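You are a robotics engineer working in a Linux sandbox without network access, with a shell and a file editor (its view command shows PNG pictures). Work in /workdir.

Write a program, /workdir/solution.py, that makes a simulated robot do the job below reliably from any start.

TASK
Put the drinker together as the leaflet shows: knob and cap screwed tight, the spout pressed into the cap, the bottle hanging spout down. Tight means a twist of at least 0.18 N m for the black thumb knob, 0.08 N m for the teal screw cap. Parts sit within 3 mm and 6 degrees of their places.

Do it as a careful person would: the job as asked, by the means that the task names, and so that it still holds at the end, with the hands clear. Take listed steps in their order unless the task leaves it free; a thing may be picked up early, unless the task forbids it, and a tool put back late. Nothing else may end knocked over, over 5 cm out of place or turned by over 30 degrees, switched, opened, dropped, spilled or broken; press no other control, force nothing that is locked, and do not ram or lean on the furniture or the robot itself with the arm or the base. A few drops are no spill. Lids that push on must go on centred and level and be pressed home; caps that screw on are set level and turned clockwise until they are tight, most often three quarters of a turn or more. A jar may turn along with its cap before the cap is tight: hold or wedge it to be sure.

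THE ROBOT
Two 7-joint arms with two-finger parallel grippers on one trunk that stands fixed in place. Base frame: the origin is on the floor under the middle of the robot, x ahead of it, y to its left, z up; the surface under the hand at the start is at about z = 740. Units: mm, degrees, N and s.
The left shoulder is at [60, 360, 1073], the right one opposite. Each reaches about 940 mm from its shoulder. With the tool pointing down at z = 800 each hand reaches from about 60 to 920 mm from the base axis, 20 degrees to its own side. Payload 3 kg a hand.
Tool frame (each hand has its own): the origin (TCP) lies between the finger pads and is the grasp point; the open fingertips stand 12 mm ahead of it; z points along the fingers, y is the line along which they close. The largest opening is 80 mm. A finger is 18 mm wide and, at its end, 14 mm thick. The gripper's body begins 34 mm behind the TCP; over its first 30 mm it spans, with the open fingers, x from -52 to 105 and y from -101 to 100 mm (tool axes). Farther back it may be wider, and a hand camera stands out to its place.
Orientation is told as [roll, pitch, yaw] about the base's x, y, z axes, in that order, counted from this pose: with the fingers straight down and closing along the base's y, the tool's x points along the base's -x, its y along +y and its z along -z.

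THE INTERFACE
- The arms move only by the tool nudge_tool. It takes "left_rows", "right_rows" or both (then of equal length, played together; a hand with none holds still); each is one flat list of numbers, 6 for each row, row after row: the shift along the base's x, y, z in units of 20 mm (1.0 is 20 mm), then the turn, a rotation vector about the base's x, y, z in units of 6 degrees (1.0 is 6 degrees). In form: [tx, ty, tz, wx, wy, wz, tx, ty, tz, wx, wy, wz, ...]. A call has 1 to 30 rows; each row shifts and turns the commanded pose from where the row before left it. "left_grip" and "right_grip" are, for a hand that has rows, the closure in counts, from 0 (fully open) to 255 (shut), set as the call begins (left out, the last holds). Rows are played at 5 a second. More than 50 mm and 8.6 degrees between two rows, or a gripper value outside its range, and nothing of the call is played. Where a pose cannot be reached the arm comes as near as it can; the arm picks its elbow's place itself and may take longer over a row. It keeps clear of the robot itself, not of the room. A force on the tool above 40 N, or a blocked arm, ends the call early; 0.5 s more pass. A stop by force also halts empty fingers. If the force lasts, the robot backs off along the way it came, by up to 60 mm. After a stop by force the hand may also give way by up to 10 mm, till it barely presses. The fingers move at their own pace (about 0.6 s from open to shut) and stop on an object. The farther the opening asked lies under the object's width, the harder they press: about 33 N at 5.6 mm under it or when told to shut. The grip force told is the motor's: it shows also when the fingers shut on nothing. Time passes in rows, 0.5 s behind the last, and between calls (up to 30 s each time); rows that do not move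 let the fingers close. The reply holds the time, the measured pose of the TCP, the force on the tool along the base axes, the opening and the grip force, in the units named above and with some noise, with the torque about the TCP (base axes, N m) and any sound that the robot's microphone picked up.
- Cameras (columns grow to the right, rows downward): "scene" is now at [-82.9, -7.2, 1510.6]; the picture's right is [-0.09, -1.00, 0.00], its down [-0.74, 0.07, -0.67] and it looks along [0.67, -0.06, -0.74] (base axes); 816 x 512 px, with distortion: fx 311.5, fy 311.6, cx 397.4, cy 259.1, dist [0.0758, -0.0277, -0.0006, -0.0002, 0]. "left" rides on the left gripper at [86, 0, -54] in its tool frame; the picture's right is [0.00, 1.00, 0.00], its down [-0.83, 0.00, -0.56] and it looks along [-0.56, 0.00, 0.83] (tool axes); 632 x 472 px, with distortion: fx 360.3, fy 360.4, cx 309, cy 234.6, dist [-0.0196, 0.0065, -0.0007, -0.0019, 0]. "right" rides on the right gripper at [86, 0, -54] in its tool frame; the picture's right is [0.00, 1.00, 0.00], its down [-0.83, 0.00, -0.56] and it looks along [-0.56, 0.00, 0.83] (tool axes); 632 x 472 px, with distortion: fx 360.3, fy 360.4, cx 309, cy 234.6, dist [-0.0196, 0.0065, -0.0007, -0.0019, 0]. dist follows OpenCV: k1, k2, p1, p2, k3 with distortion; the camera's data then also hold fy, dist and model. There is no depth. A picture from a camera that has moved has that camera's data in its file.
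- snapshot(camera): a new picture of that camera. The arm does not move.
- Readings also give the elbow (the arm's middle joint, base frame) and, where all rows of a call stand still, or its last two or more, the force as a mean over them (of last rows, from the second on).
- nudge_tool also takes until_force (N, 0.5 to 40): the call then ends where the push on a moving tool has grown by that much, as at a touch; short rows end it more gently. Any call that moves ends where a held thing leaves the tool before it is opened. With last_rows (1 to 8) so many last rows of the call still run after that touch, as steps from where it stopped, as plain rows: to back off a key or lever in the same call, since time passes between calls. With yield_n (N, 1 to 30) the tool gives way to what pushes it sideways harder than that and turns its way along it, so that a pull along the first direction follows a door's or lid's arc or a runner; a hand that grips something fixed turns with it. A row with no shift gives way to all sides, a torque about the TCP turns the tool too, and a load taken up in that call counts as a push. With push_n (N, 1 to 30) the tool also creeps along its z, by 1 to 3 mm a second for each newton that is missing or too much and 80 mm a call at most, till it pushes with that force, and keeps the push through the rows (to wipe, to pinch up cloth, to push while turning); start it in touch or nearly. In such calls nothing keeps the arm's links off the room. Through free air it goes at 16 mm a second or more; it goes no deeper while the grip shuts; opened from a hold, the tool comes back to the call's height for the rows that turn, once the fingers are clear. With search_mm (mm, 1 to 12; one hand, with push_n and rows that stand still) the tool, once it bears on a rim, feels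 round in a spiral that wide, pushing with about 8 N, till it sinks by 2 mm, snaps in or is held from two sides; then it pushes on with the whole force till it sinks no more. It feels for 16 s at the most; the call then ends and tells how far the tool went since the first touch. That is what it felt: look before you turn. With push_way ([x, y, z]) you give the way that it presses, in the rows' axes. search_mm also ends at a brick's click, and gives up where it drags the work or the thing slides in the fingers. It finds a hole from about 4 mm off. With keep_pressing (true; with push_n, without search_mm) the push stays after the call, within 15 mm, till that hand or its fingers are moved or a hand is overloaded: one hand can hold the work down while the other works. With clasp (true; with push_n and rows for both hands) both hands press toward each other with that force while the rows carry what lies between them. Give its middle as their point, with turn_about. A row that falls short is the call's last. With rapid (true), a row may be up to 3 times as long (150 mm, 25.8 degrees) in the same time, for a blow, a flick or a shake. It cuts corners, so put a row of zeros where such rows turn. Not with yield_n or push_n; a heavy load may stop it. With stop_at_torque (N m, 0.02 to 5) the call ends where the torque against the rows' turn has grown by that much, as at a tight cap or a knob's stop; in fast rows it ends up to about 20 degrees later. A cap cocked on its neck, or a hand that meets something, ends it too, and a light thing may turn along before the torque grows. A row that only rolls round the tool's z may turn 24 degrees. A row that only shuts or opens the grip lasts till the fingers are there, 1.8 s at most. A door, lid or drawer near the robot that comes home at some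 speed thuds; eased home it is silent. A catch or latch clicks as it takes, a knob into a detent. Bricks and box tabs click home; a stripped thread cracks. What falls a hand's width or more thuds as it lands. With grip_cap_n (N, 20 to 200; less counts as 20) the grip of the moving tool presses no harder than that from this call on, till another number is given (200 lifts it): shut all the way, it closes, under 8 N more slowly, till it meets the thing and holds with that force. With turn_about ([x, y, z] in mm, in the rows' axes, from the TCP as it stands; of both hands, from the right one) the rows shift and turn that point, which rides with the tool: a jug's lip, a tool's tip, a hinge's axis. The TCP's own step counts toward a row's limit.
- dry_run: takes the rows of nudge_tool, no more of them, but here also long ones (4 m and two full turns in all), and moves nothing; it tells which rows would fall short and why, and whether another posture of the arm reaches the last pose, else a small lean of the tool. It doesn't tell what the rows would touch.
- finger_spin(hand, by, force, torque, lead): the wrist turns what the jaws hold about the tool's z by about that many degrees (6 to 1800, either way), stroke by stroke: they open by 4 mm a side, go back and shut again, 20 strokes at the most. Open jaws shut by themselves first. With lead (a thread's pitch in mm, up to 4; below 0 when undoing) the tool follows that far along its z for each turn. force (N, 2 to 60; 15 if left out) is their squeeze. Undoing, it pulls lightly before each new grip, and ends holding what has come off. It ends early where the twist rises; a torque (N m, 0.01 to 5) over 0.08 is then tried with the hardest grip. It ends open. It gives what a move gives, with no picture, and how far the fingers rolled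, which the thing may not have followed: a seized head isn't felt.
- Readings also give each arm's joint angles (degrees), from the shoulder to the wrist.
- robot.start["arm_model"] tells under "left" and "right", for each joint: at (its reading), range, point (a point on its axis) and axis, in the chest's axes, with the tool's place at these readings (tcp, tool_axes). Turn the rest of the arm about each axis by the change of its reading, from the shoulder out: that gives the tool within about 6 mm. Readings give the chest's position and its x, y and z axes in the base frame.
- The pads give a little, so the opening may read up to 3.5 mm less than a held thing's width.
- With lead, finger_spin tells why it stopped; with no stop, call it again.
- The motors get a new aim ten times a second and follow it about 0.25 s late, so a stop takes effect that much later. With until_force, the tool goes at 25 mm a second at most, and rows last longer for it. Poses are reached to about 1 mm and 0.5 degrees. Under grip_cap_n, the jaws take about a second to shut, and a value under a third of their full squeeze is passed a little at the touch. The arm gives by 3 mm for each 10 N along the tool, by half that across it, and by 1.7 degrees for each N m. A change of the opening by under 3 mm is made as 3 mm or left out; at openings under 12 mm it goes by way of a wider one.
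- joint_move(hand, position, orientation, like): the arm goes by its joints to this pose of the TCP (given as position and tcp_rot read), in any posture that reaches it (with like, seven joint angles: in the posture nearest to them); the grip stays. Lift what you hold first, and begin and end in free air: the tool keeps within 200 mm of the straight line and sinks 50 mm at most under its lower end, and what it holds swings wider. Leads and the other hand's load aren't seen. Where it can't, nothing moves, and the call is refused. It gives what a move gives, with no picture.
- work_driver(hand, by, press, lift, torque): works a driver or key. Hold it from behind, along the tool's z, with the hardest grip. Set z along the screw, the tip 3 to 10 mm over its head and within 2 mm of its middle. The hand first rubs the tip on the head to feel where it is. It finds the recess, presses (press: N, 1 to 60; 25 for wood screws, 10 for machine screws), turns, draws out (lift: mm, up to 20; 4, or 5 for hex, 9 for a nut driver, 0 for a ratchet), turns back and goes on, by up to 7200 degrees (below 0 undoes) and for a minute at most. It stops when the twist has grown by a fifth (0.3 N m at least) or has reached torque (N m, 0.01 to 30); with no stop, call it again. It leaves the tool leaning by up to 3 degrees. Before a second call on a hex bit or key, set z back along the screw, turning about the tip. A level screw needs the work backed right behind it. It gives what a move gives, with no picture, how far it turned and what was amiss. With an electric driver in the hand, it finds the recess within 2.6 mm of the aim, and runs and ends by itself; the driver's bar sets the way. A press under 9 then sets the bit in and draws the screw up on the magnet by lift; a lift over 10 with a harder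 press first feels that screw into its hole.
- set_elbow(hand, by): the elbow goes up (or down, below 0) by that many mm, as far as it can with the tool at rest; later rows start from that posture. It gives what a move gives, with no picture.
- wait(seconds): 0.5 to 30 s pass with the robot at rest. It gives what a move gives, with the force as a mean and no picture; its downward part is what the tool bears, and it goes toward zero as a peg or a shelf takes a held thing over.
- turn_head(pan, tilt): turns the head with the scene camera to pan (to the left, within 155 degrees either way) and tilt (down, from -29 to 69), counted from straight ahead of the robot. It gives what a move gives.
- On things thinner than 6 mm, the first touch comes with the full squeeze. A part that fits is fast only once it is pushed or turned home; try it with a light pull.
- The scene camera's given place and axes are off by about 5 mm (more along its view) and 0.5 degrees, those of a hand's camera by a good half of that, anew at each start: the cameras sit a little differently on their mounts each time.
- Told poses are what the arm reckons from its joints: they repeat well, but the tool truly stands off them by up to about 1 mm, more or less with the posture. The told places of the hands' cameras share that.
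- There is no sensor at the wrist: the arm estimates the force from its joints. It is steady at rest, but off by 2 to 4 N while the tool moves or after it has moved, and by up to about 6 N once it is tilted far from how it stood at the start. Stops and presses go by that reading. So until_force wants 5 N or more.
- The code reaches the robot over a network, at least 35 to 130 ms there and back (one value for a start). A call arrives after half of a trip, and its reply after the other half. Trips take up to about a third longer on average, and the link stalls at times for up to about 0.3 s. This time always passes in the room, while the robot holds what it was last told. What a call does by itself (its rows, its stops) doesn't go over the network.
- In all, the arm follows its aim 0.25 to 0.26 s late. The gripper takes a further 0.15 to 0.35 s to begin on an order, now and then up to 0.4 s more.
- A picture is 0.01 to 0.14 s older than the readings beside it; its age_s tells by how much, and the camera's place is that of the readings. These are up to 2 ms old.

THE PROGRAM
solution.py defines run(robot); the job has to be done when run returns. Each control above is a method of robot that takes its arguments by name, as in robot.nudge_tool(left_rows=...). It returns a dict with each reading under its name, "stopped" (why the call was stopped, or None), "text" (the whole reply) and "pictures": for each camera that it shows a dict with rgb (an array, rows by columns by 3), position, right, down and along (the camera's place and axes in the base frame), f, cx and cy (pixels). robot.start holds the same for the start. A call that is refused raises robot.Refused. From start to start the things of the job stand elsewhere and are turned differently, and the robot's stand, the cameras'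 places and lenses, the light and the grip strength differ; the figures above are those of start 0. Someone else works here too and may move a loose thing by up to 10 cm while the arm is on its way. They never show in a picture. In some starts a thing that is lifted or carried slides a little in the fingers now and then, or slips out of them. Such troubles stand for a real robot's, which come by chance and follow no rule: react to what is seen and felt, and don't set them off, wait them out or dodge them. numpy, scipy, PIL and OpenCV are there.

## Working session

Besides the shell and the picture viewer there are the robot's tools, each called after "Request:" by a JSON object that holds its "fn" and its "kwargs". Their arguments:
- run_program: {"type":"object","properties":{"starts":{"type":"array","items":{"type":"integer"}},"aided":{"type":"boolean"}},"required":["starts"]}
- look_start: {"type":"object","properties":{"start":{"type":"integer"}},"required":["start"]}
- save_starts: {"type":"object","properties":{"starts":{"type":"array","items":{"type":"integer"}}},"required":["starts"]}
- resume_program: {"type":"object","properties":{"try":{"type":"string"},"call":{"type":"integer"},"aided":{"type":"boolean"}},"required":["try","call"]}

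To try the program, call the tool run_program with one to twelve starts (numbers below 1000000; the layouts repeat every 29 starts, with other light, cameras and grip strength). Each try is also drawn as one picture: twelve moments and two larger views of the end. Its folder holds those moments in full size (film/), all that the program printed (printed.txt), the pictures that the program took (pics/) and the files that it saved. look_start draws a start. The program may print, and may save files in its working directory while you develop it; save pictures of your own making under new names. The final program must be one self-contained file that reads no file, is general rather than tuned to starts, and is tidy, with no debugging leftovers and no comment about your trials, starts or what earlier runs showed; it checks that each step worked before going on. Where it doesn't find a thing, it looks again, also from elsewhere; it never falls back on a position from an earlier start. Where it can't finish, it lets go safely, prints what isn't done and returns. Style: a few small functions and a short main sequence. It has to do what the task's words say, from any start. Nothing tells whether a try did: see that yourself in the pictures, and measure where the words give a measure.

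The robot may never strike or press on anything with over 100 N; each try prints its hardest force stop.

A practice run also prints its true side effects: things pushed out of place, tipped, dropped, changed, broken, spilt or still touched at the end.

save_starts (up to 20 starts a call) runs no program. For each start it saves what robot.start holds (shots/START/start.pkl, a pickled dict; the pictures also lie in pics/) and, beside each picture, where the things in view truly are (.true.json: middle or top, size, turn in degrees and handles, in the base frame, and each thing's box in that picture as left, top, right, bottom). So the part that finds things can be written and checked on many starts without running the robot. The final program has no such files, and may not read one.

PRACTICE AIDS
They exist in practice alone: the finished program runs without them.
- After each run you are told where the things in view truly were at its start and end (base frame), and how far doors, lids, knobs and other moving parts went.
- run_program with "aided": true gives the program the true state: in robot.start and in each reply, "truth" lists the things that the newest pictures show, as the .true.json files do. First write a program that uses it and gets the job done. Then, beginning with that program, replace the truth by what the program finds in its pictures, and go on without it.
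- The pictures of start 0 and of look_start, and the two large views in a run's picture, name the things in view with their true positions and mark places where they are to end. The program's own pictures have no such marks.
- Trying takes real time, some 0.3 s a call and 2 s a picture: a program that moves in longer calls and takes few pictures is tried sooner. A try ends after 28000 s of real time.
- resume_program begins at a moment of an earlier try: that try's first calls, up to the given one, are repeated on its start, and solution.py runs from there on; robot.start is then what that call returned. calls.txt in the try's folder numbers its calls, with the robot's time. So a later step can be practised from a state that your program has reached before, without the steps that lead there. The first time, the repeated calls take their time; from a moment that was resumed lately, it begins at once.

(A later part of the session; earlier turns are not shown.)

```bash
cd /workdir && cat p/4_see.py
```

```text
# ---------------------------------------------------------------- pictures

# log(red / green) and log(blue / green), counted from the board's: mean, change with brightness, spread.
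MATERIALS = {
    "green": ((-0.01, 0.00), (0.07, 0.09), (0.03, 0.03)),
    "pine": ((0.44, -0.27), (-0.09, 0.17), (0.04, 0.04)),
    "wood": ((0.59, -0.53), (-0.11, 0.25), (0.06, 0.10)),
    "grey": ((0.27, 0.07), (-0.01, 0.00), (0.05, 0.06)),
    "blue": ((0.07, 0.20), (0.08, 0.06), (0.05, 0.04)),
    "teal": ((-0.90, 0.08), (0.10, 0.07), (0.28, 0.06)),
    "red": ((0.95, -0.19), (-0.20, 0.02), (0.16, 0.08)),
}


def sample(image, pixels):
    return cv2.remap(image, pixels.astype(np.float32), None, cv2.INTER_LINEAR, borderMode=cv2.BORDER_REPLICATE)


class View:
    """A picture with the pose of its camera, that camera's colour of the board, and what stands in the way."""

    def __init__(self, picture, pose, green=None, screens=()):
        self.pose, self.green, self.screens = pose, green, list(screens)
        self.focal = np.array([picture["f"], picture.get("fy", picture["f"])])
        self.centre = np.array([picture["cx"], picture["cy"]])
        self.dist = np.array(picture.get("dist", np.zeros(5)), float)
        self.rgb = np.asarray(picture["rgb"], np.float32)
        self.light = cv2.GaussianBlur(((self.rgb + 8) / 100) ** 2, (0, 0), 0.7)
        self.log = np.log(cv2.GaussianBlur(self.rgb, (0, 0), 1.0) + 6)
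        self.limit = np.array(self.rgb.shape[1::-1]) - 1

    @property
    def eye(self):
        return self.pose[:3, 3]

    def project(self, pose, points):
        """Pixels of the points of a thing, given its pose in the camera's frame."""
        p = carry(pose, points)
        x, y = np.moveaxis(np.clip(p[..., :2] / np.maximum(p[..., 2:], 1), -1.6, 1.6), -1, 0)
        k1, k2, p1, p2, k3 = self.dist
        r = x * x + y * y
        gain = 1 + np.minimum(r, 2.5) * (k1 + np.minimum(r, 2.5) * (k2 + r * k3))
        bent = [x * gain + 2 * p1 * x * y + p2 * (r + 2 * x * x), y * gain + p1 * (r + 2 * y * y) + 2 * p2 * x * y]
        return np.stack(bent, -1) * self.focal + self.centre

    def pixels(self, points, pose=SAME):
        return self.project(inv(self.pose) @ pose, points)

    def points(self, pixels, height):
        """Where the pixels' rays meet a level plane."""
        flat = ((np.asarray(pixels, float) - self.centre) / self.focal).reshape(-1, 1, 2)
        flat = cv2.undistortPoints(flat, np.eye(3), self.dist)[:, 0]
        rays = np.c_[flat, np.ones(len(flat))] @ self.pose[:3, :3].T
        return self.eye + rays * (height - self.eye[2]) / np.minimum(rays[:, 2:], -0.05)

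    def inside(self, pixels):
        return ((pixels > 3) & (pixels < self.limit - 3)).all(-1)

    @cached_property
    def paints(self):
        """For each paint, how likely each pixel shows it."""
        log = self.log - np.float32(self.green)
        bright = log[..., 1]
        tint, noise = log[..., ::2] - bright[..., None], 1.2 * np.exp(-self.log[..., ::2])
        odds = {}
        for name, (mean, slope, spread) in MATERIALS.items():
            spread = np.hypot(np.float32(spread), noise)
            miss = norm((tint - np.float32(mean) - np.float32(slope) * np.maximum(bright, -1.4)[..., None]) / spread)
            odds[name] = (1 + miss ** 2 / 6) ** -4 / (spread[..., 0] * spread[..., 1])
        total = sum(odds.values()) + 0.02
        paints = {name: share / total for name, share in odds.items()}
        return dict(paints, black=paints["grey"] * np.clip(-0.2 - 2 * bright, 0, 1),
                    steel=paints["grey"] * np.clip(3.4 + 2 * bright, 0, 1))

    def covered(self):
        """A mask of the pixels that show the screens."""
        mask = np.zeros(self.rgb.shape[:2], np.uint8)
        for shape, pose in self.screens:
            for solid in shape.solids:
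                if carry(inv(self.pose) @ pose, solid.hull)[:, 2].min() > 15:
                    cv2.fillConvexPoly(mask, cv2.convexHull(np.int32(self.pixels(solid.hull, pose).round())), 1)
        return cv2.dilate(mask, np.ones((5, 5))) > 0

    def evidence(self, shape):
        """One layer for each paint of the shape: 1 where a pixel has it, -1 where not, 0 behind the screens."""
        return np.dstack([2 * self.paints[name] - 1 for name in shape.paints]) * ~self.covered()[..., None]

    def stamp(self, shape, pose, scale):
        """The shape's paints as layers of a small picture, and the place of its corner."""
        points, paint = shape.skin
        order = np.argsort(-carry(inv(self.pose) @ pose, points)[:, 2])
        pixels = np.int32((self.pixels(points[order], pose) + 0.5) * scale + 1000) - 1000
        corner = pixels.min(0)
        labels = np.full((pixels.max(0) - corner + 1)[::-1], -1)
        labels[pixels[:, 1] - corner[1], pixels[:, 0] - corner[0]] = paint[order]
        return np.float32(labels[..., None] == np.arange(len(shape.paints))), corner

    def edges(self, shape, pose):
        """The edge points of a shape that this camera can see, with their tangents."""
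        points, tangents = shape.seen_edges(carry(inv(pose), self.eye[None])[0])
        seen = self.inside(self.pixels(points, pose))
        for screen, place in self.screens:
            seen &= ~screen.hides(carry(inv(place) @ pose, points), carry(inv(place), self.eye[None])[0])
        return points[seen], tangents[seen]

    def match(self, pose, points, tangents, reach):
        """For each edge point: its normal in the picture, the way along it to the best step, and how clear that is."""
        at = self.project(pose, points)
        along = self.project(pose, points + 0.2 * tangents) - at
        along /= norm(along)[:, None] + 1e-9
        normal = along[:, ::-1] * [1, -1]
        offsets = np.arange(-reach - 1, reach + 1.1, 0.5)
        line = at[:, None] + offsets[:, None] * normal[:, None]
        profile = sum(sample(self.light, line + k * along[:, None]) for k in (-1.5, 0, 1.5)) / 3
        slope = norm(profile[:, 2:] - profile[:, :-2])
        before, here, after = slope[:, :-2], slope[:, 1:-1], slope[:, 2:]
        where = offsets[2:-2] + 0.25 * (before - after) / np.minimum(before - 2 * here + after, -1e-6)
        step = 10 * norm(profile[:, 3:-1] ** 0.25 - profile[:, 1:-3] ** 0.25)
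        clear = step ** 2 / (step ** 2 + 0.35 ** 2) * ((here >= before) & (here > after))
        best = np.arange(len(at)), np.argmax(clear * step ** 0.3 * np.exp(-(where / reach) ** 2), 1)
        return normal, np.clip(where[best], -reach, reach), clear[best]


# ---------------------------------------------------------------- fitting shapes to pictures

Fit = namedtuple("Fit", "score pose")
FOUND, SURE_POINTS, REACHES = 0.2, 60, (7, 5, 4, 3, 2, 2)
AT_REST, UPRIGHT = [3, 3, 0.7, 3, 3, 10], [3, 3, 0.4, 0.1, 0.1, 10]


def best_of(fits):
    return max(fits, key=lambda fit: fit.score)


def adjust(sights, spread, reaches):
    """Fits numbers, of the given spread about zero, so that edges fall on steps in the pictures.

    A sight is a view, edge points with their tangents, and a function that gives for rows of the numbers the poses
    of the points in the camera's frame. Returns the numbers and the share of the edges that found a step.
    """
    spread = np.asarray(spread, float)
    x = np.zeros(len(spread))
    for reach in reaches:
        matrix, vector, found, total = np.diag(spread ** -2), -x / spread ** 2, 0, 1e-9
        for view, (points, tangents), posed in sights:
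            if len(points) > 2:
                poses = posed(x + 0.01 * np.eye(len(x) + 1, len(x)))
                normal, off, clear = view.match(poses[-1], points, tangents, reach)
                length = np.sin(np.radians(angle(unit(points - inv(poses[-1])[:3, 3]), unit(tangents))))
                moved = view.project(poses, points)
                jac = np.sum((moved[:-1] - moved[-1]) * normal, 2) / 0.01
                weight = length * clear / (1 + (off / (0.35 * reach)) ** 2) * min(1, SURE_POINTS / length.sum())
                matrix, vector = matrix + (jac * weight) @ jac.T, vector + (jac * weight) @ off
                found, total = found + length @ (clear * np.exp(-(off / 1.2) ** 2)), total + length.sum()
        x = x + np.linalg.solve(matrix, vector)
    return x, found / total


def refine(shape, pose, views, spread, axes=SAME, reaches=REACHES):
    """The pose whose edges fit the views best; spread is its freedom along and about the axes."""
    pivot = frame(shape.middle(pose), axes[:3, :3].T)

    def posed(x, view=None):
        return (inv(view.pose) @ pivot if view else pivot) @ twists(x) @ inv(pivot) @ pose

    x, share = adjust([(view, view.edges(shape, pose), partial(posed, view=view)) for view in views], spread, reaches)
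    return Fit(share, posed(x[None])[0])


class Colours:
    """Compares the colours in a view with a shape's, at a scale that suits the shape near a given point."""

    def __init__(self, view, shape, point):
        self.view, self.shape = view, shape
        self.scale = min(1.0, norm(point - view.eye) / view.focal[0] / (1.1 * shape.step))
        layers = cv2.resize(view.evidence(shape), None, fx=self.scale, fy=self.scale, interpolation=cv2.INTER_AREA)
        self.layers = np.pad(np.atleast_3d(layers), ((1, 1), (1, 1), (0, 0)))

    def cut(self, pose, margin):
        """The shape's stamp, and the evidence under it and a margin round it."""
        stamp, corner = self.view.stamp(self.shape, pose, self.scale)
        rows, columns = (np.clip(np.arange(-margin, size + margin) + first + 1, 0, limit - 1)
                         for size, first, limit in zip(stamp.shape, corner[::-1], self.layers.shape))
        return stamp, self.layers[rows][:, columns]

    def slide(self, pose):
        """The best sum of evidence within the shape's own size, and the way there in pixels."""
        margin = int(0.8 * self.shape.size / self.shape.step)
        stamp, window = self.cut(pose, margin)
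        _, total, _, at = cv2.minMaxLoc(cv2.matchTemplate(np.ascontiguousarray(window), stamp, cv2.TM_CCORR))
        return total, np.subtract(at, margin) / self.scale

    def fill(self, pose):
        """1 if the shape at this pose has its colours all over and none of them around it, 0 if it has them nowhere."""
        stamp, window = self.cut(pose, 4)
        stamp = np.pad(stamp, ((4, 4), (4, 4), (0, 0)))
        inner, outer = (cv2.dilate(stamp.max(2), np.ones((n, n))) for n in (3, 9))
        spill = np.mean(np.maximum(window[outer > inner].max(1), 0))
        return (0.5 + 0.5 * np.sum(window * stamp) / stamp.sum()) * (1 - 0.8 * spill)


def settle(shape, pose, stand):
    """Lets a shape down onto the table, the board or the stand's base."""
    x, y, z = np.abs(carry(inv(stand) @ pose, shape.probes) + [0, 0, 1000]).T
    ground = np.select([(x < 60) & (y < 50), (x < BOARD_SIZE[0] / 2 - 2) & (y < BOARD_SIZE[1] / 2 - 2)],
                       [BASE_TOP, 0], -BOARD_THICKNESS)
    return shift(z=(ground + 1000 - z).max()) @ pose


def patches(view, shape, stand, count):
    """Pixels in the middle of the patches on the table that have the shape's main paint."""
    width = int(0.8 * shape.size * view.focal[0] / (view.eye[2] - stand[2, 3])) | 1
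    paint = np.maximum(view.evidence(shape)[..., 0], 0)
    blobs = cv2.blur(paint, (width, width)) - cv2.blur(paint, (4 * width, 4 * width))
    for _ in range(4 * count):
        _, strength, _, pixel = cv2.minMaxLoc(blobs)
        if strength < 0.06 or not count:
            return
        cv2.circle(blobs, pixel, 2 * width, 0, -1)
        x, y, _ = carry(inv(stand), view.points([pixel], stand[2, 3]))[0]
        if -180 < x < 300 and abs(y) < 480:
            count -= 1
            yield np.array(pixel, float)


def guesses(view, shape, lies, pixel, stand, count):
    """The resting poses near a pixel that agree best with the colours there."""
    point = view.points([pixel], stand[2, 3] + shape.mid[2])[0]
    colours, found = Colours(view, shape, point), []
    for lie in lies:
        pose = settle(shape, shift(*point - shape.middle(lie)) @ lie, stand)
        total, way = colours.slide(pose)
        target = view.pixels(shape.middle(pose)[None]) + way
        for _ in range(2):
            middle = shape.middle(pose)
            pose = settle(shape, shift(*view.points(target, middle[2])[0] - middle) @ pose, stand)
        found.append(Fit(total, pose))
    ranked = sorted(found, key=lambda fit: -fit.score)
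    usual = [fit for fit in ranked[count:] if fit.pose[2, 2] > 0.9 * lies[0][2, 2] > 0.5]
    inverted = [fit for fit in ranked[count:] if fit.pose[2, 2] < -0.99]
    return [fit.pose for fit in ranked[:count] + usual[:2] + inverted[:1] if fit.score > 0]


def judge(shape, poses, views, spread, axes=SAME, reaches=REACHES):
    """Refines each pose; returns the one whose edges and colours agree best with the views."""
    best = Fit(0.0, None)
    for pose in poses:
        share, pose = refine(shape, pose, views, spread, axes, reaches)
        if share > 0.8 * best.score:
            share, pose = refine(shape, pose, views, spread, axes, (3, 2, 2))
            fills = [Colours(view, shape, shape.middle(pose)).fill(pose) for view in views]
            best = best_of([best, Fit(share * max(fills), pose)])
    return best


def judge_resting(part, poses, views, stand):
    """The best of the poses of a part that lies on something. A level or usual way to lie counts for more."""
    best = Fit(0.0, None)
    for pose in poses:
        plumb = abs(pose[2, 2]) > 0.999 and len(part.twins) > 1
        score, pose = judge(part.shape, [pose], views, UPRIGHT if plumb else AT_REST)
        if pose is not None:
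            afloat = (settle(part.shape, pose, stand)[2, 3] - pose[2, 3]) / (2 if plumb else 4)
            usual = (pose @ part.twins)[:, 2, 2] - part.rests[0][2, 2]
            score *= (1 if np.abs(usual).min() < 0.3 else 0.8) * (0.75 + 0.25 * np.exp(-afloat ** 2))
            best = best_of([best, Fit(score, pose)])
    return best


def find(part, views, stand):
    """Searches the views for a part that rests on the table."""
    poses = [pose for view in views for pixel in patches(view, part.shape, stand, 4)
             for pose in guesses(view, part.shape, part.rests, pixel, stand, 4)]
    return judge_resting(part, poses, views, stand)


def in_hand(shape, tool, grasp, views):
    """The pose of a held shape: about where the grasp had it, unless it has clearly slid or swung."""
    pad, inside = tool @ shift(z=3), shift(z=-3) @ inv(grasp)
    still = judge(shape, [pad @ inside], views, [0.15, 0.1, 0.15, 0.2, 0.4, 0.2], tool)
    moves = [SAME, shift(z=5), shift(z=-5), shift(z=11), shift(x=6), shift(x=-6)]
    for swings in (6, -6, 14, -14), range(-100, 101, 10):
        moves += [turn(y=swing) for swing in swings]
        slid = judge(shape, pad @ moves @ inside, views, [2.5, 0.6, 2.5, 2, 5, 0.4], tool, (16, 12, 9, *REACHES))
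        if max(slid.score, still.score) > FOUND:
            break
    return slid if slid.score > (1.55 if shape.size < 30 else 1.25) * still.score else still


def pad_edges(opening, grown=0.0):
    """Points and tangents along the edges of the finger pads that a hand's camera sees."""
    mirror = np.array([[[1, 1, 1]], [[1, -1, 1]]])
    points = np.linspace(PAD_EDGES[:, 0], PAD_EDGES[:, 1], 8).reshape(-1, 3)
    tangents = np.tile(PAD_EDGES[:, 1] - PAD_EDGES[:, 0], (8, 1)) / 10
    points = points + grown * (points - PAD_MIDDLE) + [0, opening / 2, 0]
    return np.vstack(points * mirror), np.vstack(tangents * mirror)


def find_pads(sightings):
    """How far a hand's camera sits off its told place, from views of the hand's own pads: (view, tool, opening)."""
    grid = np.stack(np.meshgrid(*[np.arange(-14, 15) * step for step in (0.7, 0.7, 1.1)]), -1).reshape(-1, 1, 3)
    contrast = 0
    for view, tool, opening in sightings:
        dark, bright = (carry(inv(view.pose) @ tool, pad_edges(opening, grown)[0]) + grid for grown in (-0.1, 0.1))
        dark, bright = (sample(view.log[..., 1], view.project(SAME, points)) for points in (dark, bright))
        contrast += np.tanh(bright - dark).sum(1)
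    start = shift(*grid[np.argmax(contrast), 0])
    sights = [(view, pad_edges(opening), lambda x, seen=start @ inv(view.pose) @ tool: twists(x) @ seen)
              for view, tool, opening in sightings]
    x, share = adjust(sights, [2, 2, 2, 0.1, 0.1, 0.1], (4, 3, 2, 2))
    return Fit(share, inv(twists(x[None])[0] @ start))


def calibrate(sightings, views, stand):
    """The remaining error of a camera's mount, and the stand's pose, from views of the pads and of the stand."""
    def on_hand(seen):
        return lambda x: twists(x[:, :6]) @ seen

    def on_table(view):
        return lambda x: twists(x[:, :6]) @ inv(view.pose) @ stand @ twists(x[:, 6:])

    sights = 4 * [(view, pad_edges(opening), on_hand(inv(view.pose) @ tool)) for view, tool, opening in sightings]
    sights += [(view, view.edges(shape, stand), on_table(view)) for view in views for shape in (STAND, BOARD)]
    x, _ = adjust(sights, [1, 1, 1, 0.2, 0.2, 0.2, 4, 4, 2, 0.01, 0.01, 1], (9, 7, 5, 4, 3, 3, 2, 2))
    mount, move = twists(x.reshape(2, 6))
    return inv(mount), stand @ move


def board_green(view, stand):
    """The board's colour in its better lit parts."""
    pixels = view.pixels(np.stack(np.meshgrid(range(-130, 131, 10), range(-370, 371, 10), 0), -1).reshape(-1, 3), stand)
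    colours = sample(view.log, pixels[None])[0][view.inside(pixels)]
    colours = colours[colours[:, 1] > colours[:, 0] + 0.08]
    if len(colours) < 100:
        raise Trouble("the board is not in view")
    return np.median(colours[np.argsort(colours[:, 1])[len(colours) // 2:-len(colours) // 10]], 0)


def find_board(view):
    """Roughly, the pose of the board's top: where a rectangle of its size covers most green."""
    red, green, blue = np.moveaxis(view.log, -1, 0)
    mask = np.float32((green > red + 0.06) & (green > blue + 0.06))
    grid = np.stack(np.meshgrid(np.arange(-500, 500, 4.0), np.arange(-800, 800, 4.0), 0), -1)[:, :, 0]
    fits = []
    for yaw in range(-25, 26):
        place = shift(600, 0, TABLE_HEIGHT + BOARD_THICKNESS / 2) @ turn(z=yaw)
        shares = cv2.blur(sample(mask, view.pixels(grid, place)), (BOARD_SIZE // 4).tolist())
        _, share, _, (column, row) = cv2.minMaxLoc(cv2.blur(shares, (7, 7)))
        fits.append(Fit(share, place @ shift(*grid[row, column, :2], BOARD_THICKNESS / 2)))
    return best_of(fits)


def find_stand(views, board):
    """The stand in the board's middle, with its post at either end."""
    poses = [board @ shift(x, y) @ way for x in (-14, 0, 14) for y in (-12, 0, 12) for way in yaws(180)]
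    poses = [refine(STAND, pose, views, [9, 9, 1, 0.01, 0.01, 1], reaches=(10, 8, 6, 4, 3)) for pose in poses]
    return judge(STAND, [best_of(poses).pose], views, [3, 3, 1, 0.01, 0.01, 0.5])


def find_leaflet(views, stand):
    """The leaflet's face, from the line on which it meets the table behind the board, or None."""
    x, y = np.meshgrid(np.arange(155, 280, 2.0), np.arange(-450, 450, 2.0))
    grid = carry(stand, np.dstack([x, y, 0 * x - BOARD_THICKNESS]))
    paper = [sample(view.paints["steel"], view.pixels(grid)) * view.inside(view.pixels(grid)) for view in views]
    paper = np.uint8(cv2.blur(np.max(paper, 0), (3, 3)) > 0.5)
    outlines, _ = cv2.findContours(paper, cv2.RETR_EXTERNAL, cv2.CHAIN_APPROX_NONE)
    areas = [cv2.contourArea(outline) for outline in outlines]
    large = [outline for outline, area in zip(outlines, areas) if area > 0.3 * max(areas)]
    if not large:
        return None
    corners = cv2.approxPolyDP(cv2.convexHull(np.vstack(large)), 1.5, True)[:, 0]
    corners = grid[corners[:, 1], corners[:, 0]]
    sides = [(a, b) for a, b in zip(corners, np.roll(corners, 1, 0)) if b[1] > a[1] + 60 or a[1] > b[1] + 60]
    back = corners[:, 0].max() - 10
    sides = [sorted(side, key=lambda end: end[1]) for side in sides if max(side[0][0], side[1][0]) < back]
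    if not sides:
        return None
    a, b = max(sides, key=lambda side: norm(side[0] - side[1]))
    return shift(*(a + b) / 2) @ turn(z=np.degrees(np.arctan2(a[0] - b[0], b[1] - a[1]))) @ turn(y=LEAFLET_LEAN)
```

```bash
cd /workdir && cat p/1_geo.py p/2_kit.py p/3_chain.py
```

```text
"""Puts the drinker together: dish, sleeve, bracket, knob, cap, spout, and the bottle hung spout down.

The parts are found by their colours and measured by fitting their edges in the hand cameras' pictures.
Grasps are chosen against a model of everything on the table. Units: mm, degrees, N and N m.
"""
from collections import namedtuple
from functools import cached_property, lru_cache, partial

import cv2
import numpy as np
from scipy.spatial.transform import Rotation


class Trouble(Exception):
    """A step did not work as planned."""


class Refusal(Trouble):
    """The robot would not do what it was told."""


# ---------------------------------------------------------------- poses (4 x 4)

def shift(x=0.0, y=0.0, z=0.0):
    pose = np.eye(4)
    pose[:3, 3] = x, y, z
    return pose


def turn(x=0.0, y=0.0, z=0.0):
    """A turn by the rotation vector (x, y, z)."""
    pose = np.eye(4)
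    pose[:3, :3] = cv2.Rodrigues(np.radians([x, y, z], dtype=float))[0]
    return pose


def twists(sixes):
    """Poses from rows of a shift and a rotation vector."""
    poses = np.tile(SAME, (len(sixes), 1, 1))
    poses[:, :3, :3], poses[:, :3, 3] = Rotation.from_rotvec(sixes[:, 3:], degrees=True).as_matrix(), sixes[:, :3]
    return poses


def frame(origin, axes):
    pose = shift(*origin)
    pose[:3, :3] = Rotation.from_matrix(np.transpose(axes)).as_matrix()
    return pose


def carry(pose, points):
    return points @ pose[..., :3, :3].swapaxes(-1, -2) + pose[..., None, :3, 3]


def rotvec(pose):
    return Rotation.from_matrix(pose[..., :3, :3]).as_rotvec(degrees=True)


def roll_pitch_yaw(pose):
    yaw = np.degrees(np.arctan2(pose[1, 0], pose[0, 0]))
    rest = turn(z=-yaw) @ pose
    return [*np.degrees(np.arctan2([-rest[1, 2], -rest[2, 0]], [rest[1, 1], rest[0, 0]])).tolist(), float(yaw)]


def angle(a, b):
    return np.degrees(np.arccos(np.clip(np.sum(a * b, -1), -1, 1)))


def norm(v):
    return np.sqrt(np.einsum("...i,...i", v, v))


def unit(v):
    return v / norm(v)[..., None]


def yaws(step):
    return np.array([turn(z=yaw) for yaw in range(0, 360, step)])


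inv = np.linalg.inv
UP = np.array([0.0, 0.0, 1.0])
SAME, DOWN = np.eye(4), turn(y=180)


# ---------------------------------------------------------------- shapes

class Box:
    def __init__(self, z0, z1, hx, hy, x=0.0, y=0.0):
        self.mid, self.half = np.array([x, y, (z0 + z1) / 2]), np.array([hx, hy, (z1 - z0) / 2])
        self.hull = self.mid + self.half * [[x, y, z] for z in (-1, 1) for y in (-1, 1) for x in (-1, 1)]

    def distance(self, p):
        q = np.abs(p - self.mid) - self.half
        return norm(np.maximum(q, 0)) + np.minimum(np.maximum(np.maximum(q[..., 0], q[..., 1]), q[..., 2]), 0)

    def edges(self, step):
        """Yields the points and the tangents of each edge."""
        for k, tangent in enumerate(np.eye(3)):
            n = max(2, int(2 * self.half[k] / step))
            for corner in self.hull[self.hull[:, k] < self.mid[k]]:
                along = 2 * self.half[k] * (np.arange(n) + 0.5) / n
                yield corner + along[:, None] * tangent, np.tile(tangent, (n, 1))

    def outline(self, step, eye):
        return []


class Round:
    """A cylinder along z."""

    def __init__(self, z0, z1, radius, x=0.0, y=0.0):
        self.z0, self.z1, self.radius, self.foot = z0, z1, radius, np.array([x, y, 0.0])
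        self.hull = np.vstack([self.at(z, np.arange(16) * np.pi / 8) for z in (z0, z1)])

    def at(self, z, a):
        return self.foot + np.stack(np.broadcast_arrays(self.radius * np.cos(a), self.radius * np.sin(a), z), -1)

    def distance(self, p):
        side = norm(p[..., :2] - self.foot[:2]) - self.radius
        end = np.maximum(self.z0 - p[..., 2], p[..., 2] - self.z1)
        return np.sqrt(np.maximum(side, 0) ** 2 + np.maximum(end, 0) ** 2) + np.minimum(np.maximum(side, end), 0)

    def edges(self, step):
        a = np.linspace(0, 2 * np.pi, max(8, int(2 * np.pi * self.radius / step)), endpoint=False)
        for z in (self.z0, self.z1):
            yield self.at(z, a), np.stack([-np.sin(a), np.cos(a), 0 * a], -1)

    def outline(self, step, eye):
        """Yields the two lines along which an eye sees the mantle end."""
        n = max(2, int((self.z1 - self.z0) / step))
        z = self.z0 + (self.z1 - self.z0) * (np.arange(n) + 0.5) / n
        x, y, _ = eye - self.foot
        for side in (-1, 1) if np.hypot(x, y) > self.radius else ():
            yield self.at(z, np.arctan2(y, x) + side * np.arccos(self.radius / np.hypot(x, y))), np.tile(UP, (n, 1))


class Shape:
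    """Solids, given by their paint, less holes. Edges are sampled `step` mm apart."""

    def __init__(self, step, holes=(), **paints):
        self.step, self.holes, self.paints = step, list(holes), paints
        self.solids = sum(paints.values(), [])
        self.hull = np.vstack([solid.hull for solid in self.solids])
        self.mid = (self.hull.min(0) + self.hull.max(0)) / 2
        self.size = norm(self.hull - self.mid).max()
        self.probes = np.vstack([self.hull] + [points for solid in self.solids
                                               for points, _ in solid.edges(3 * step + 2)])

    def distance(self, p, solids=None):
        d = np.min([solid.distance(p) for solid in solids or self.solids], 0)
        return np.max([d] + [-hole.distance(p) for hole in self.holes], 0)

    def middle(self, pose):
        return carry(pose, self.mid[None])[..., 0, :]

    @cached_property
    def creases(self):
        edges = [edge for piece in self.solids + self.holes for edge in piece.edges(self.step)]
        points, tangents = (np.vstack(column) for column in zip(*edges))
        u = np.where(np.abs(tangents[:, 2:]) > 0.5, [1.0, 0, 0], UP)
        a = (np.arange(16)[:, None, None] + 0.5) * np.pi / 8
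        solid = (self.distance(points + 0.3 * (np.cos(a) * u + np.sin(a) * np.cross(tangents, u))) < 0).sum(0)
        return points[solid % 8 != 0], tangents[solid % 8 != 0]

    @cached_property
    def skin(self):
        """Points all over the surface, and the number of each one's paint."""
        step = 0.7 * self.step
        ranges = [np.arange(low + step / 2, high, step) for low, high in zip(self.hull.min(0), self.hull.max(0))]
        grid = np.stack(np.meshgrid(*ranges), -1).reshape(-1, 3)
        points = grid[np.abs(self.distance(grid) + 0.4 * step) < 0.6 * step]
        return points, np.argmin([self.distance(points, solids) for solids in self.paints.values()], 0)

    def hides(self, points, eye):
        """Which points lie behind the shape, as seen from the eye."""
        way = norm(eye - points)
        ray = (eye - points) / way[:, None]
        middle = np.sum((self.mid - points) * ray, 1)
        t, end = np.maximum(middle - self.size, 0.4), np.minimum(middle + self.size, way - 35)
        hit = np.zeros(len(points), bool)
        todo = np.flatnonzero(norm(points + middle[:, None] * ray - self.mid) < self.size)
        for n in range(40):
            todo = todo[~hit[todo] & (t[todo] < end[todo])]
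            if not len(todo):
                break
            d = self.distance(points[todo] + t[todo, None] * ray[todo])
            hit[todo] = d < -0.08
            t[todo] += np.maximum(d, 0.4 + 0.1 * n)
        return hit

    def seen_edges(self, eye):
        lines = [line for solid in self.solids for line in solid.outline(self.step, eye)]
        points, tangents = (np.vstack(column) for column in zip(self.creases, *lines))
        seen = ~self.hides(points, eye)
        return points[seen], tangents[seen]

    def gap(self, poses, other, place, far=30.0):
        """The distance, up to `far`, from this shape at each of its poses to another shape."""
        local, gap = inv(place) @ poses, np.full(len(poses), far)
        near = self.distance(other.middle(inv(local))) < other.size + far
        if near.any():
            gap[near] = np.minimum(other.distance(carry(local[near], self.probes)).min(1),
                                   self.distance(carry(inv(local[near]), other.probes)).min(1))
        return np.minimum(gap, far)


# ---------------------------------------------------------------- the kit (a part's origin is the middle of its foot)

TABLE_HEIGHT, BOARD_THICKNESS, BOARD_SIZE = 740, 17, np.array([300, 780])
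POST_X, RING_X = 38, -16
BASE_TOP, SLEEVE_TOP, BRACKET_TOP, THREAD_START, STUD_TOP = 14, 70, 102, 107.3, 114
SHOULDER, CAP_ON_NECK, CAP_STARTED, CAP_TIGHT, SPOUT_PRESSED = 80, 93, 91, 86.4, 102.3
STUD_PITCH, NECK_PITCH = 1, 3

FLOOR = Shape(100, green=[Box(-BOARD_THICKNESS, 0, *BOARD_SIZE / 2)], pine=[Box(-200, -BOARD_THICKNESS, 900, 900)])
FIXTURES = Shape(2, pine=[Box(0, 10, 6, 24, x=68.3), Box(0, 10, 6, 24, x=-68.3), Box(0, 10, 24, 6, y=58.3),
                          Box(0, 10, 24, 6, y=-58.3), Round(0, 15, 6, 49.5, 150), Round(0, 20, 6, 37, 260),
                          Box(0, 22, 4, 22, -37.5, 260), Round(0, 8, 12, 0, -245)])
LEAFLET = Shape(5, white=[Box(0, 300, 40, 220, x=40)])
LEAFLET_LEAN = 27
STAND = Shape(2.5, [Round(13.2, 15.8, 20.6, RING_X)],
              steel=[Box(0.9, 12.5, 61.3, 51.3), Round(12.5, 15.8, 23.5, RING_X), Box(12.5, 97.9, 7, 7, POST_X),
                     Round(97.9, 112.8, 3, POST_X)])
BOARD = Shape(6, green=[Box(-BOARD_THICKNESS, -0.8, *BOARD_SIZE / 2 - 0.3)])
BOTTLE = [Round(0.5, 78, 20.8), Round(78, 85.3, 15.2), Round(85.3, 99.7, 11)]


def cap(z):
    return [Round(z, z + 14.9, 15), Round(z + 14.9, z + 23.7, 9.9)]


def spout(z):
    return dict(red=[Round(z, z + 7.8, 5.6), Round(z + 7.8, z + 17.8, 8.35)], steel=[Round(z + 17.8, z + 41.2, 2.9)])


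Grasp = namedtuple("Grasp", "pose width cost")
Part = namedtuple("Part", "shape twins rests grasps")


def grasps(width, spots, cost=0, best=0, ways=(SAME,), ahead=3):
    """Pinches at the spots (x, z), from every side round the closing axis; `best` degrees from above is best."""
    return [Grasp(shift(x, 0, z) @ way @ turn(y=tilt) @ DOWN @ shift(z=-ahead), width,
                  cost + 2 * n + 0.1 * abs(abs(tilt) - best))
            for n, (x, z) in enumerate(spots) for way in ways for tilt in range(-165, 181, 15)]


def rests(*tilts):
    """Ways to lie, the usual one first: turned about y by each tilt, and in every direction unless upright."""
    return [yaw @ turn(y=tilt) for tilt in tilts for yaw in (yaws(15) if tilt % 180 else [SAME])]


def capped(z):
    """The bottle with its cap at this height."""
    return Part(Shape(1.5, [Round(z + 14, z + 24, 6.6)], blue=BOTTLE, teal=cap(z)), ROUND, rests(0, 90),
                grasps(30, [(0, z + 11)]) + grasps(42, [(0, 30), (0, 60)], 3, best=180))


ROUND, SQUARE = yaws(15), yaws(90)
PARTS = {
    "bracket": Part(Shape(2, [Box(0, 32, 7.4, 7.4), Round(22, 32, 16.4, -54)],
                          wood=[Box(0, 22, 12, 12), Box(22, 32, 24, 13, -10), Round(22, 32, 25.9, -54)]),
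                    np.array([SAME]),
                    [yaw @ lie for yaw in yaws(15) for lie in (
                        turn(y=-18), SAME, turn(y=-30), turn(y=-15) @ turn(x=20), turn(y=-15) @ turn(x=-20), DOWN,
                        turn(y=12) @ turn(x=90), turn(y=12) @ turn(x=-90))],
                    grasps(28, [(0, 28), (-8, 28), (-17, 28)], ways=shift(y=1.2) @ yaws(180))
                    + grasps(24, [(0, 9)], 8, ways=yaws(180))
                    + grasps(52, [(-54, 28)], 8, ways=[turn(z=yaw) for yaw in (0, 30, 150, 180, 210, 330)])
                    + grasps(10, [(-54, 27)], 15, ways=[turn(z=yaw) @ shift(y=20) @ turn(x=-90) @ flip
                                                        for yaw in (0, 45, 90, 135, 180) for flip in yaws(180)])),
    "sleeve": Part(Shape(1.5, [Box(0, 56, 7.4, 7.4)], wood=[Box(0, 56, 12, 12)]),
                   np.vstack([SQUARE, shift(z=56) @ DOWN @ SQUARE]),
                   [turn(z=yaw) for yaw in range(0, 90, 10)] + rests(90)[:12],
                   grasps(24, [(0, 47), (0, 52)]) + grasps(24, [(0, 47)], 3, ahead=6)),
    "bottle": Part(Shape(2, [Round(85, 100, 9.4)], blue=BOTTLE), ROUND, rests(0, 90),
                   grasps(42, [(0, 68), (0, 50)], 3) + grasps(22, [(0, 94)])),
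    "dish": Part(Shape(1.5, [Round(1.5, 14, 18.1)], steel=[Round(0, 1.2, 16), Round(1.2, 14, 19.2)]), ROUND,
                 rests(0, 180), grasps(39, [(0, 15.5)]) + grasps(39, [(0, 2)], 3, best=180)),
    "knob": Part(Shape(1, [Round(0, 17, 3.5)], black=[Round(0, 4, 10), Round(4, 16.8, 13.1)]), ROUND, rests(0, 90, 180),
                 grasps(26, [(0, 12), (0, 15)]) + grasps(26, [(0, 5)], 3, best=180) + grasps(26, [(0, 10)], 5, ahead=6)),
    "cap": Part(Shape(1, [Round(0, 13, 11.5), Round(14, 24, 6.6)], teal=cap(0)), ROUND, rests(0, 90, 180),
                grasps(30, [(0, 12), (0, 15)]) + grasps(30, [(0, 4)], 3, best=180)),
    "spout": Part(Shape(0.8, **spout(0)), ROUND, rests(90, 0),
                  grasps(6, [(0, 28.5)], best=90, ahead=6.5) + grasps(16.5, [(0, 13)], 10, best=90, ahead=6.5)
                  + [Grasp(shift(z=20.6) @ turn(x=way) @ shift(z=-6.5), 41.2, 12) for way in (90, -90)]),
    "capped bottle": capped(CAP_STARTED),
    "shut bottle": capped(CAP_TIGHT),
    "whole bottle": Part(Shape(1.5, blue=BOTTLE, teal=cap(CAP_TIGHT), **spout(SPOUT_PRESSED)), ROUND, rests(90, 0),
                         grasps(42, [(0, 30), (0, 15), (0, 60)], best=180)),
}
SHAPES = dict(floor=FLOOR, fixtures=FIXTURES, stand=STAND, leaflet=LEAFLET,
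              **{name: part.shape for name, part in PARTS.items()})


# ---------------------------------------------------------------- the hands (tool frame)

CAMERA = frame([86, 0, -54], [[0, 1, 0], [-0.8268, 0, -0.5625], [-0.5625, 0, 0.8268]])
PAD_EDGES = np.array([[[-8.5, 1.5, -5.4], [-8.6, 7.0, -5.5]], [[8.55, 9.4, -3.8], [8.4, 9.4, 9.2]],
                      [[7.5, 2.0, 10.7], [7.5, 8.5, 10.85]], [[-7.3, 8.0, -5.55], [6.2, 8.0, -5.55]]])
PAD_MIDDLE = np.array([1.0, 4.5, 0.0])


@lru_cache(maxsize=None)
def fingers(opening):
    return Shape(1.5, white=[Box(z0, z1, hx, (y1 - y0) / 2, y=side * (opening + y0 + y1) / 2) for side in (1, -1)
                             for z0, z1, hx, y0, y1 in ((-6, 11.5, 9, 0, 14.5), (-20, -6, 10, 8, 22),
                                                        (-34, -20, 11, 12, 27))])


HAND = Shape(3, white=[Box(-60, -34, 22, 102), Box(-110, -60, 31, 102), Box(-82, -46, 14, 16, -40),
                       Box(-88, -47, 20, 16, 92), Box(-102, -68, 30, 14, 55), Round(-160, -110, 80),
                       Round(-250, -160, 55)])


# ---------------------------------------------------------------- the arms' kinematics

EASY_POSTURE = np.array([10.0, 0, 0, 120, 0, 60, -45])
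LEAST_WRIST_BEND = 8


class Chain:
    """Forward and inverse kinematics of one arm, for many poses at once."""

    def __init__(self, model, chest):
        self.zero, self.range = np.array(model["at"]), np.array(model["range"])
        self.range[5, 0] = LEAST_WRIST_BEND
        self.points = carry(chest, np.array(model["point"]))
        self.axes = unit(np.array(model["axis"]) @ chest[:3, :3].T)
        self.tool = chest @ frame(model["tcp"], model["tool_axes"])

    def forward(self, joints):
        """The tool's poses, and a point and the direction of each joint's axis."""
        pose, points, axes = np.tile(SAME, (len(joints), 1, 1)), [], []
        for point, axis, by in zip(self.points, self.axes, (joints - self.zero).T):
            points.append(carry(pose, point[None])[:, 0])
            axes.append(pose[:, :3, :3] @ axis)
            step = np.tile(SAME, (len(joints), 1, 1))
            step[:, :3, :3] = Rotation.from_rotvec(by[:, None] * axis, degrees=True).as_matrix()
            step[:, :3, 3] = point - step[:, :3, :3] @ point
            pose = pose @ step
        return pose @ self.tool, np.stack(points, 1), np.stack(axes, 1)

    def solve(self, poses):
        """Joint angles, and how many degrees they keep from their limits (-1: out of reach)."""
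        seeds = np.tile(EASY_POSTURE, (2, len(poses), 1))
        seeds[..., 6] += [[-70], [70]]
        joints, room = self.approach(np.vstack([poses, poses]), np.vstack(seeds))
        best = np.arange(len(poses)) + len(poses) * np.argmax(room.reshape(2, -1), 0)
        return joints[best], room[best]

    def approach(self, poses, joints, rounds=50):
        """As solve, but starting from the given joint angles."""
        low, high = self.range.T
        for n in range(rounds):
            now, points, axes = self.forward(joints)
            swing = rotvec(poses[:, :3, :3] @ now[:, :3, :3].swapaxes(1, 2))
            miss = np.hstack([(poses - now)[:, :3, 3] / 300, np.radians(swing)])
            jac = np.concatenate([np.cross(axes, now[:, None, :3, 3] - points) / 300, axes], 2)
            wish = np.maximum(low + 30 - joints, 0) - np.maximum(joints - high + 30, 0)
            wish[:, 2] -= 0.3 * joints[:, 2]
            wish *= 0.5 * (n < rounds - 12) * (np.arange(7) < 6)
            rest = np.degrees(miss) - np.einsum("nji,nj->ni", jac, wish)
            step = wish + np.einsum("nij,nj->ni", jac @ inv(jac.swapaxes(1, 2) @ jac + 2e-3 * np.eye(6)), rest)
            joints = np.clip(joints + step / np.maximum(1, np.abs(step).max(1) / 20)[:, None], low, high)
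        return joints, np.where(norm(miss) < 0.003, np.minimum(joints - low, high - joints).min(1), -1)
```

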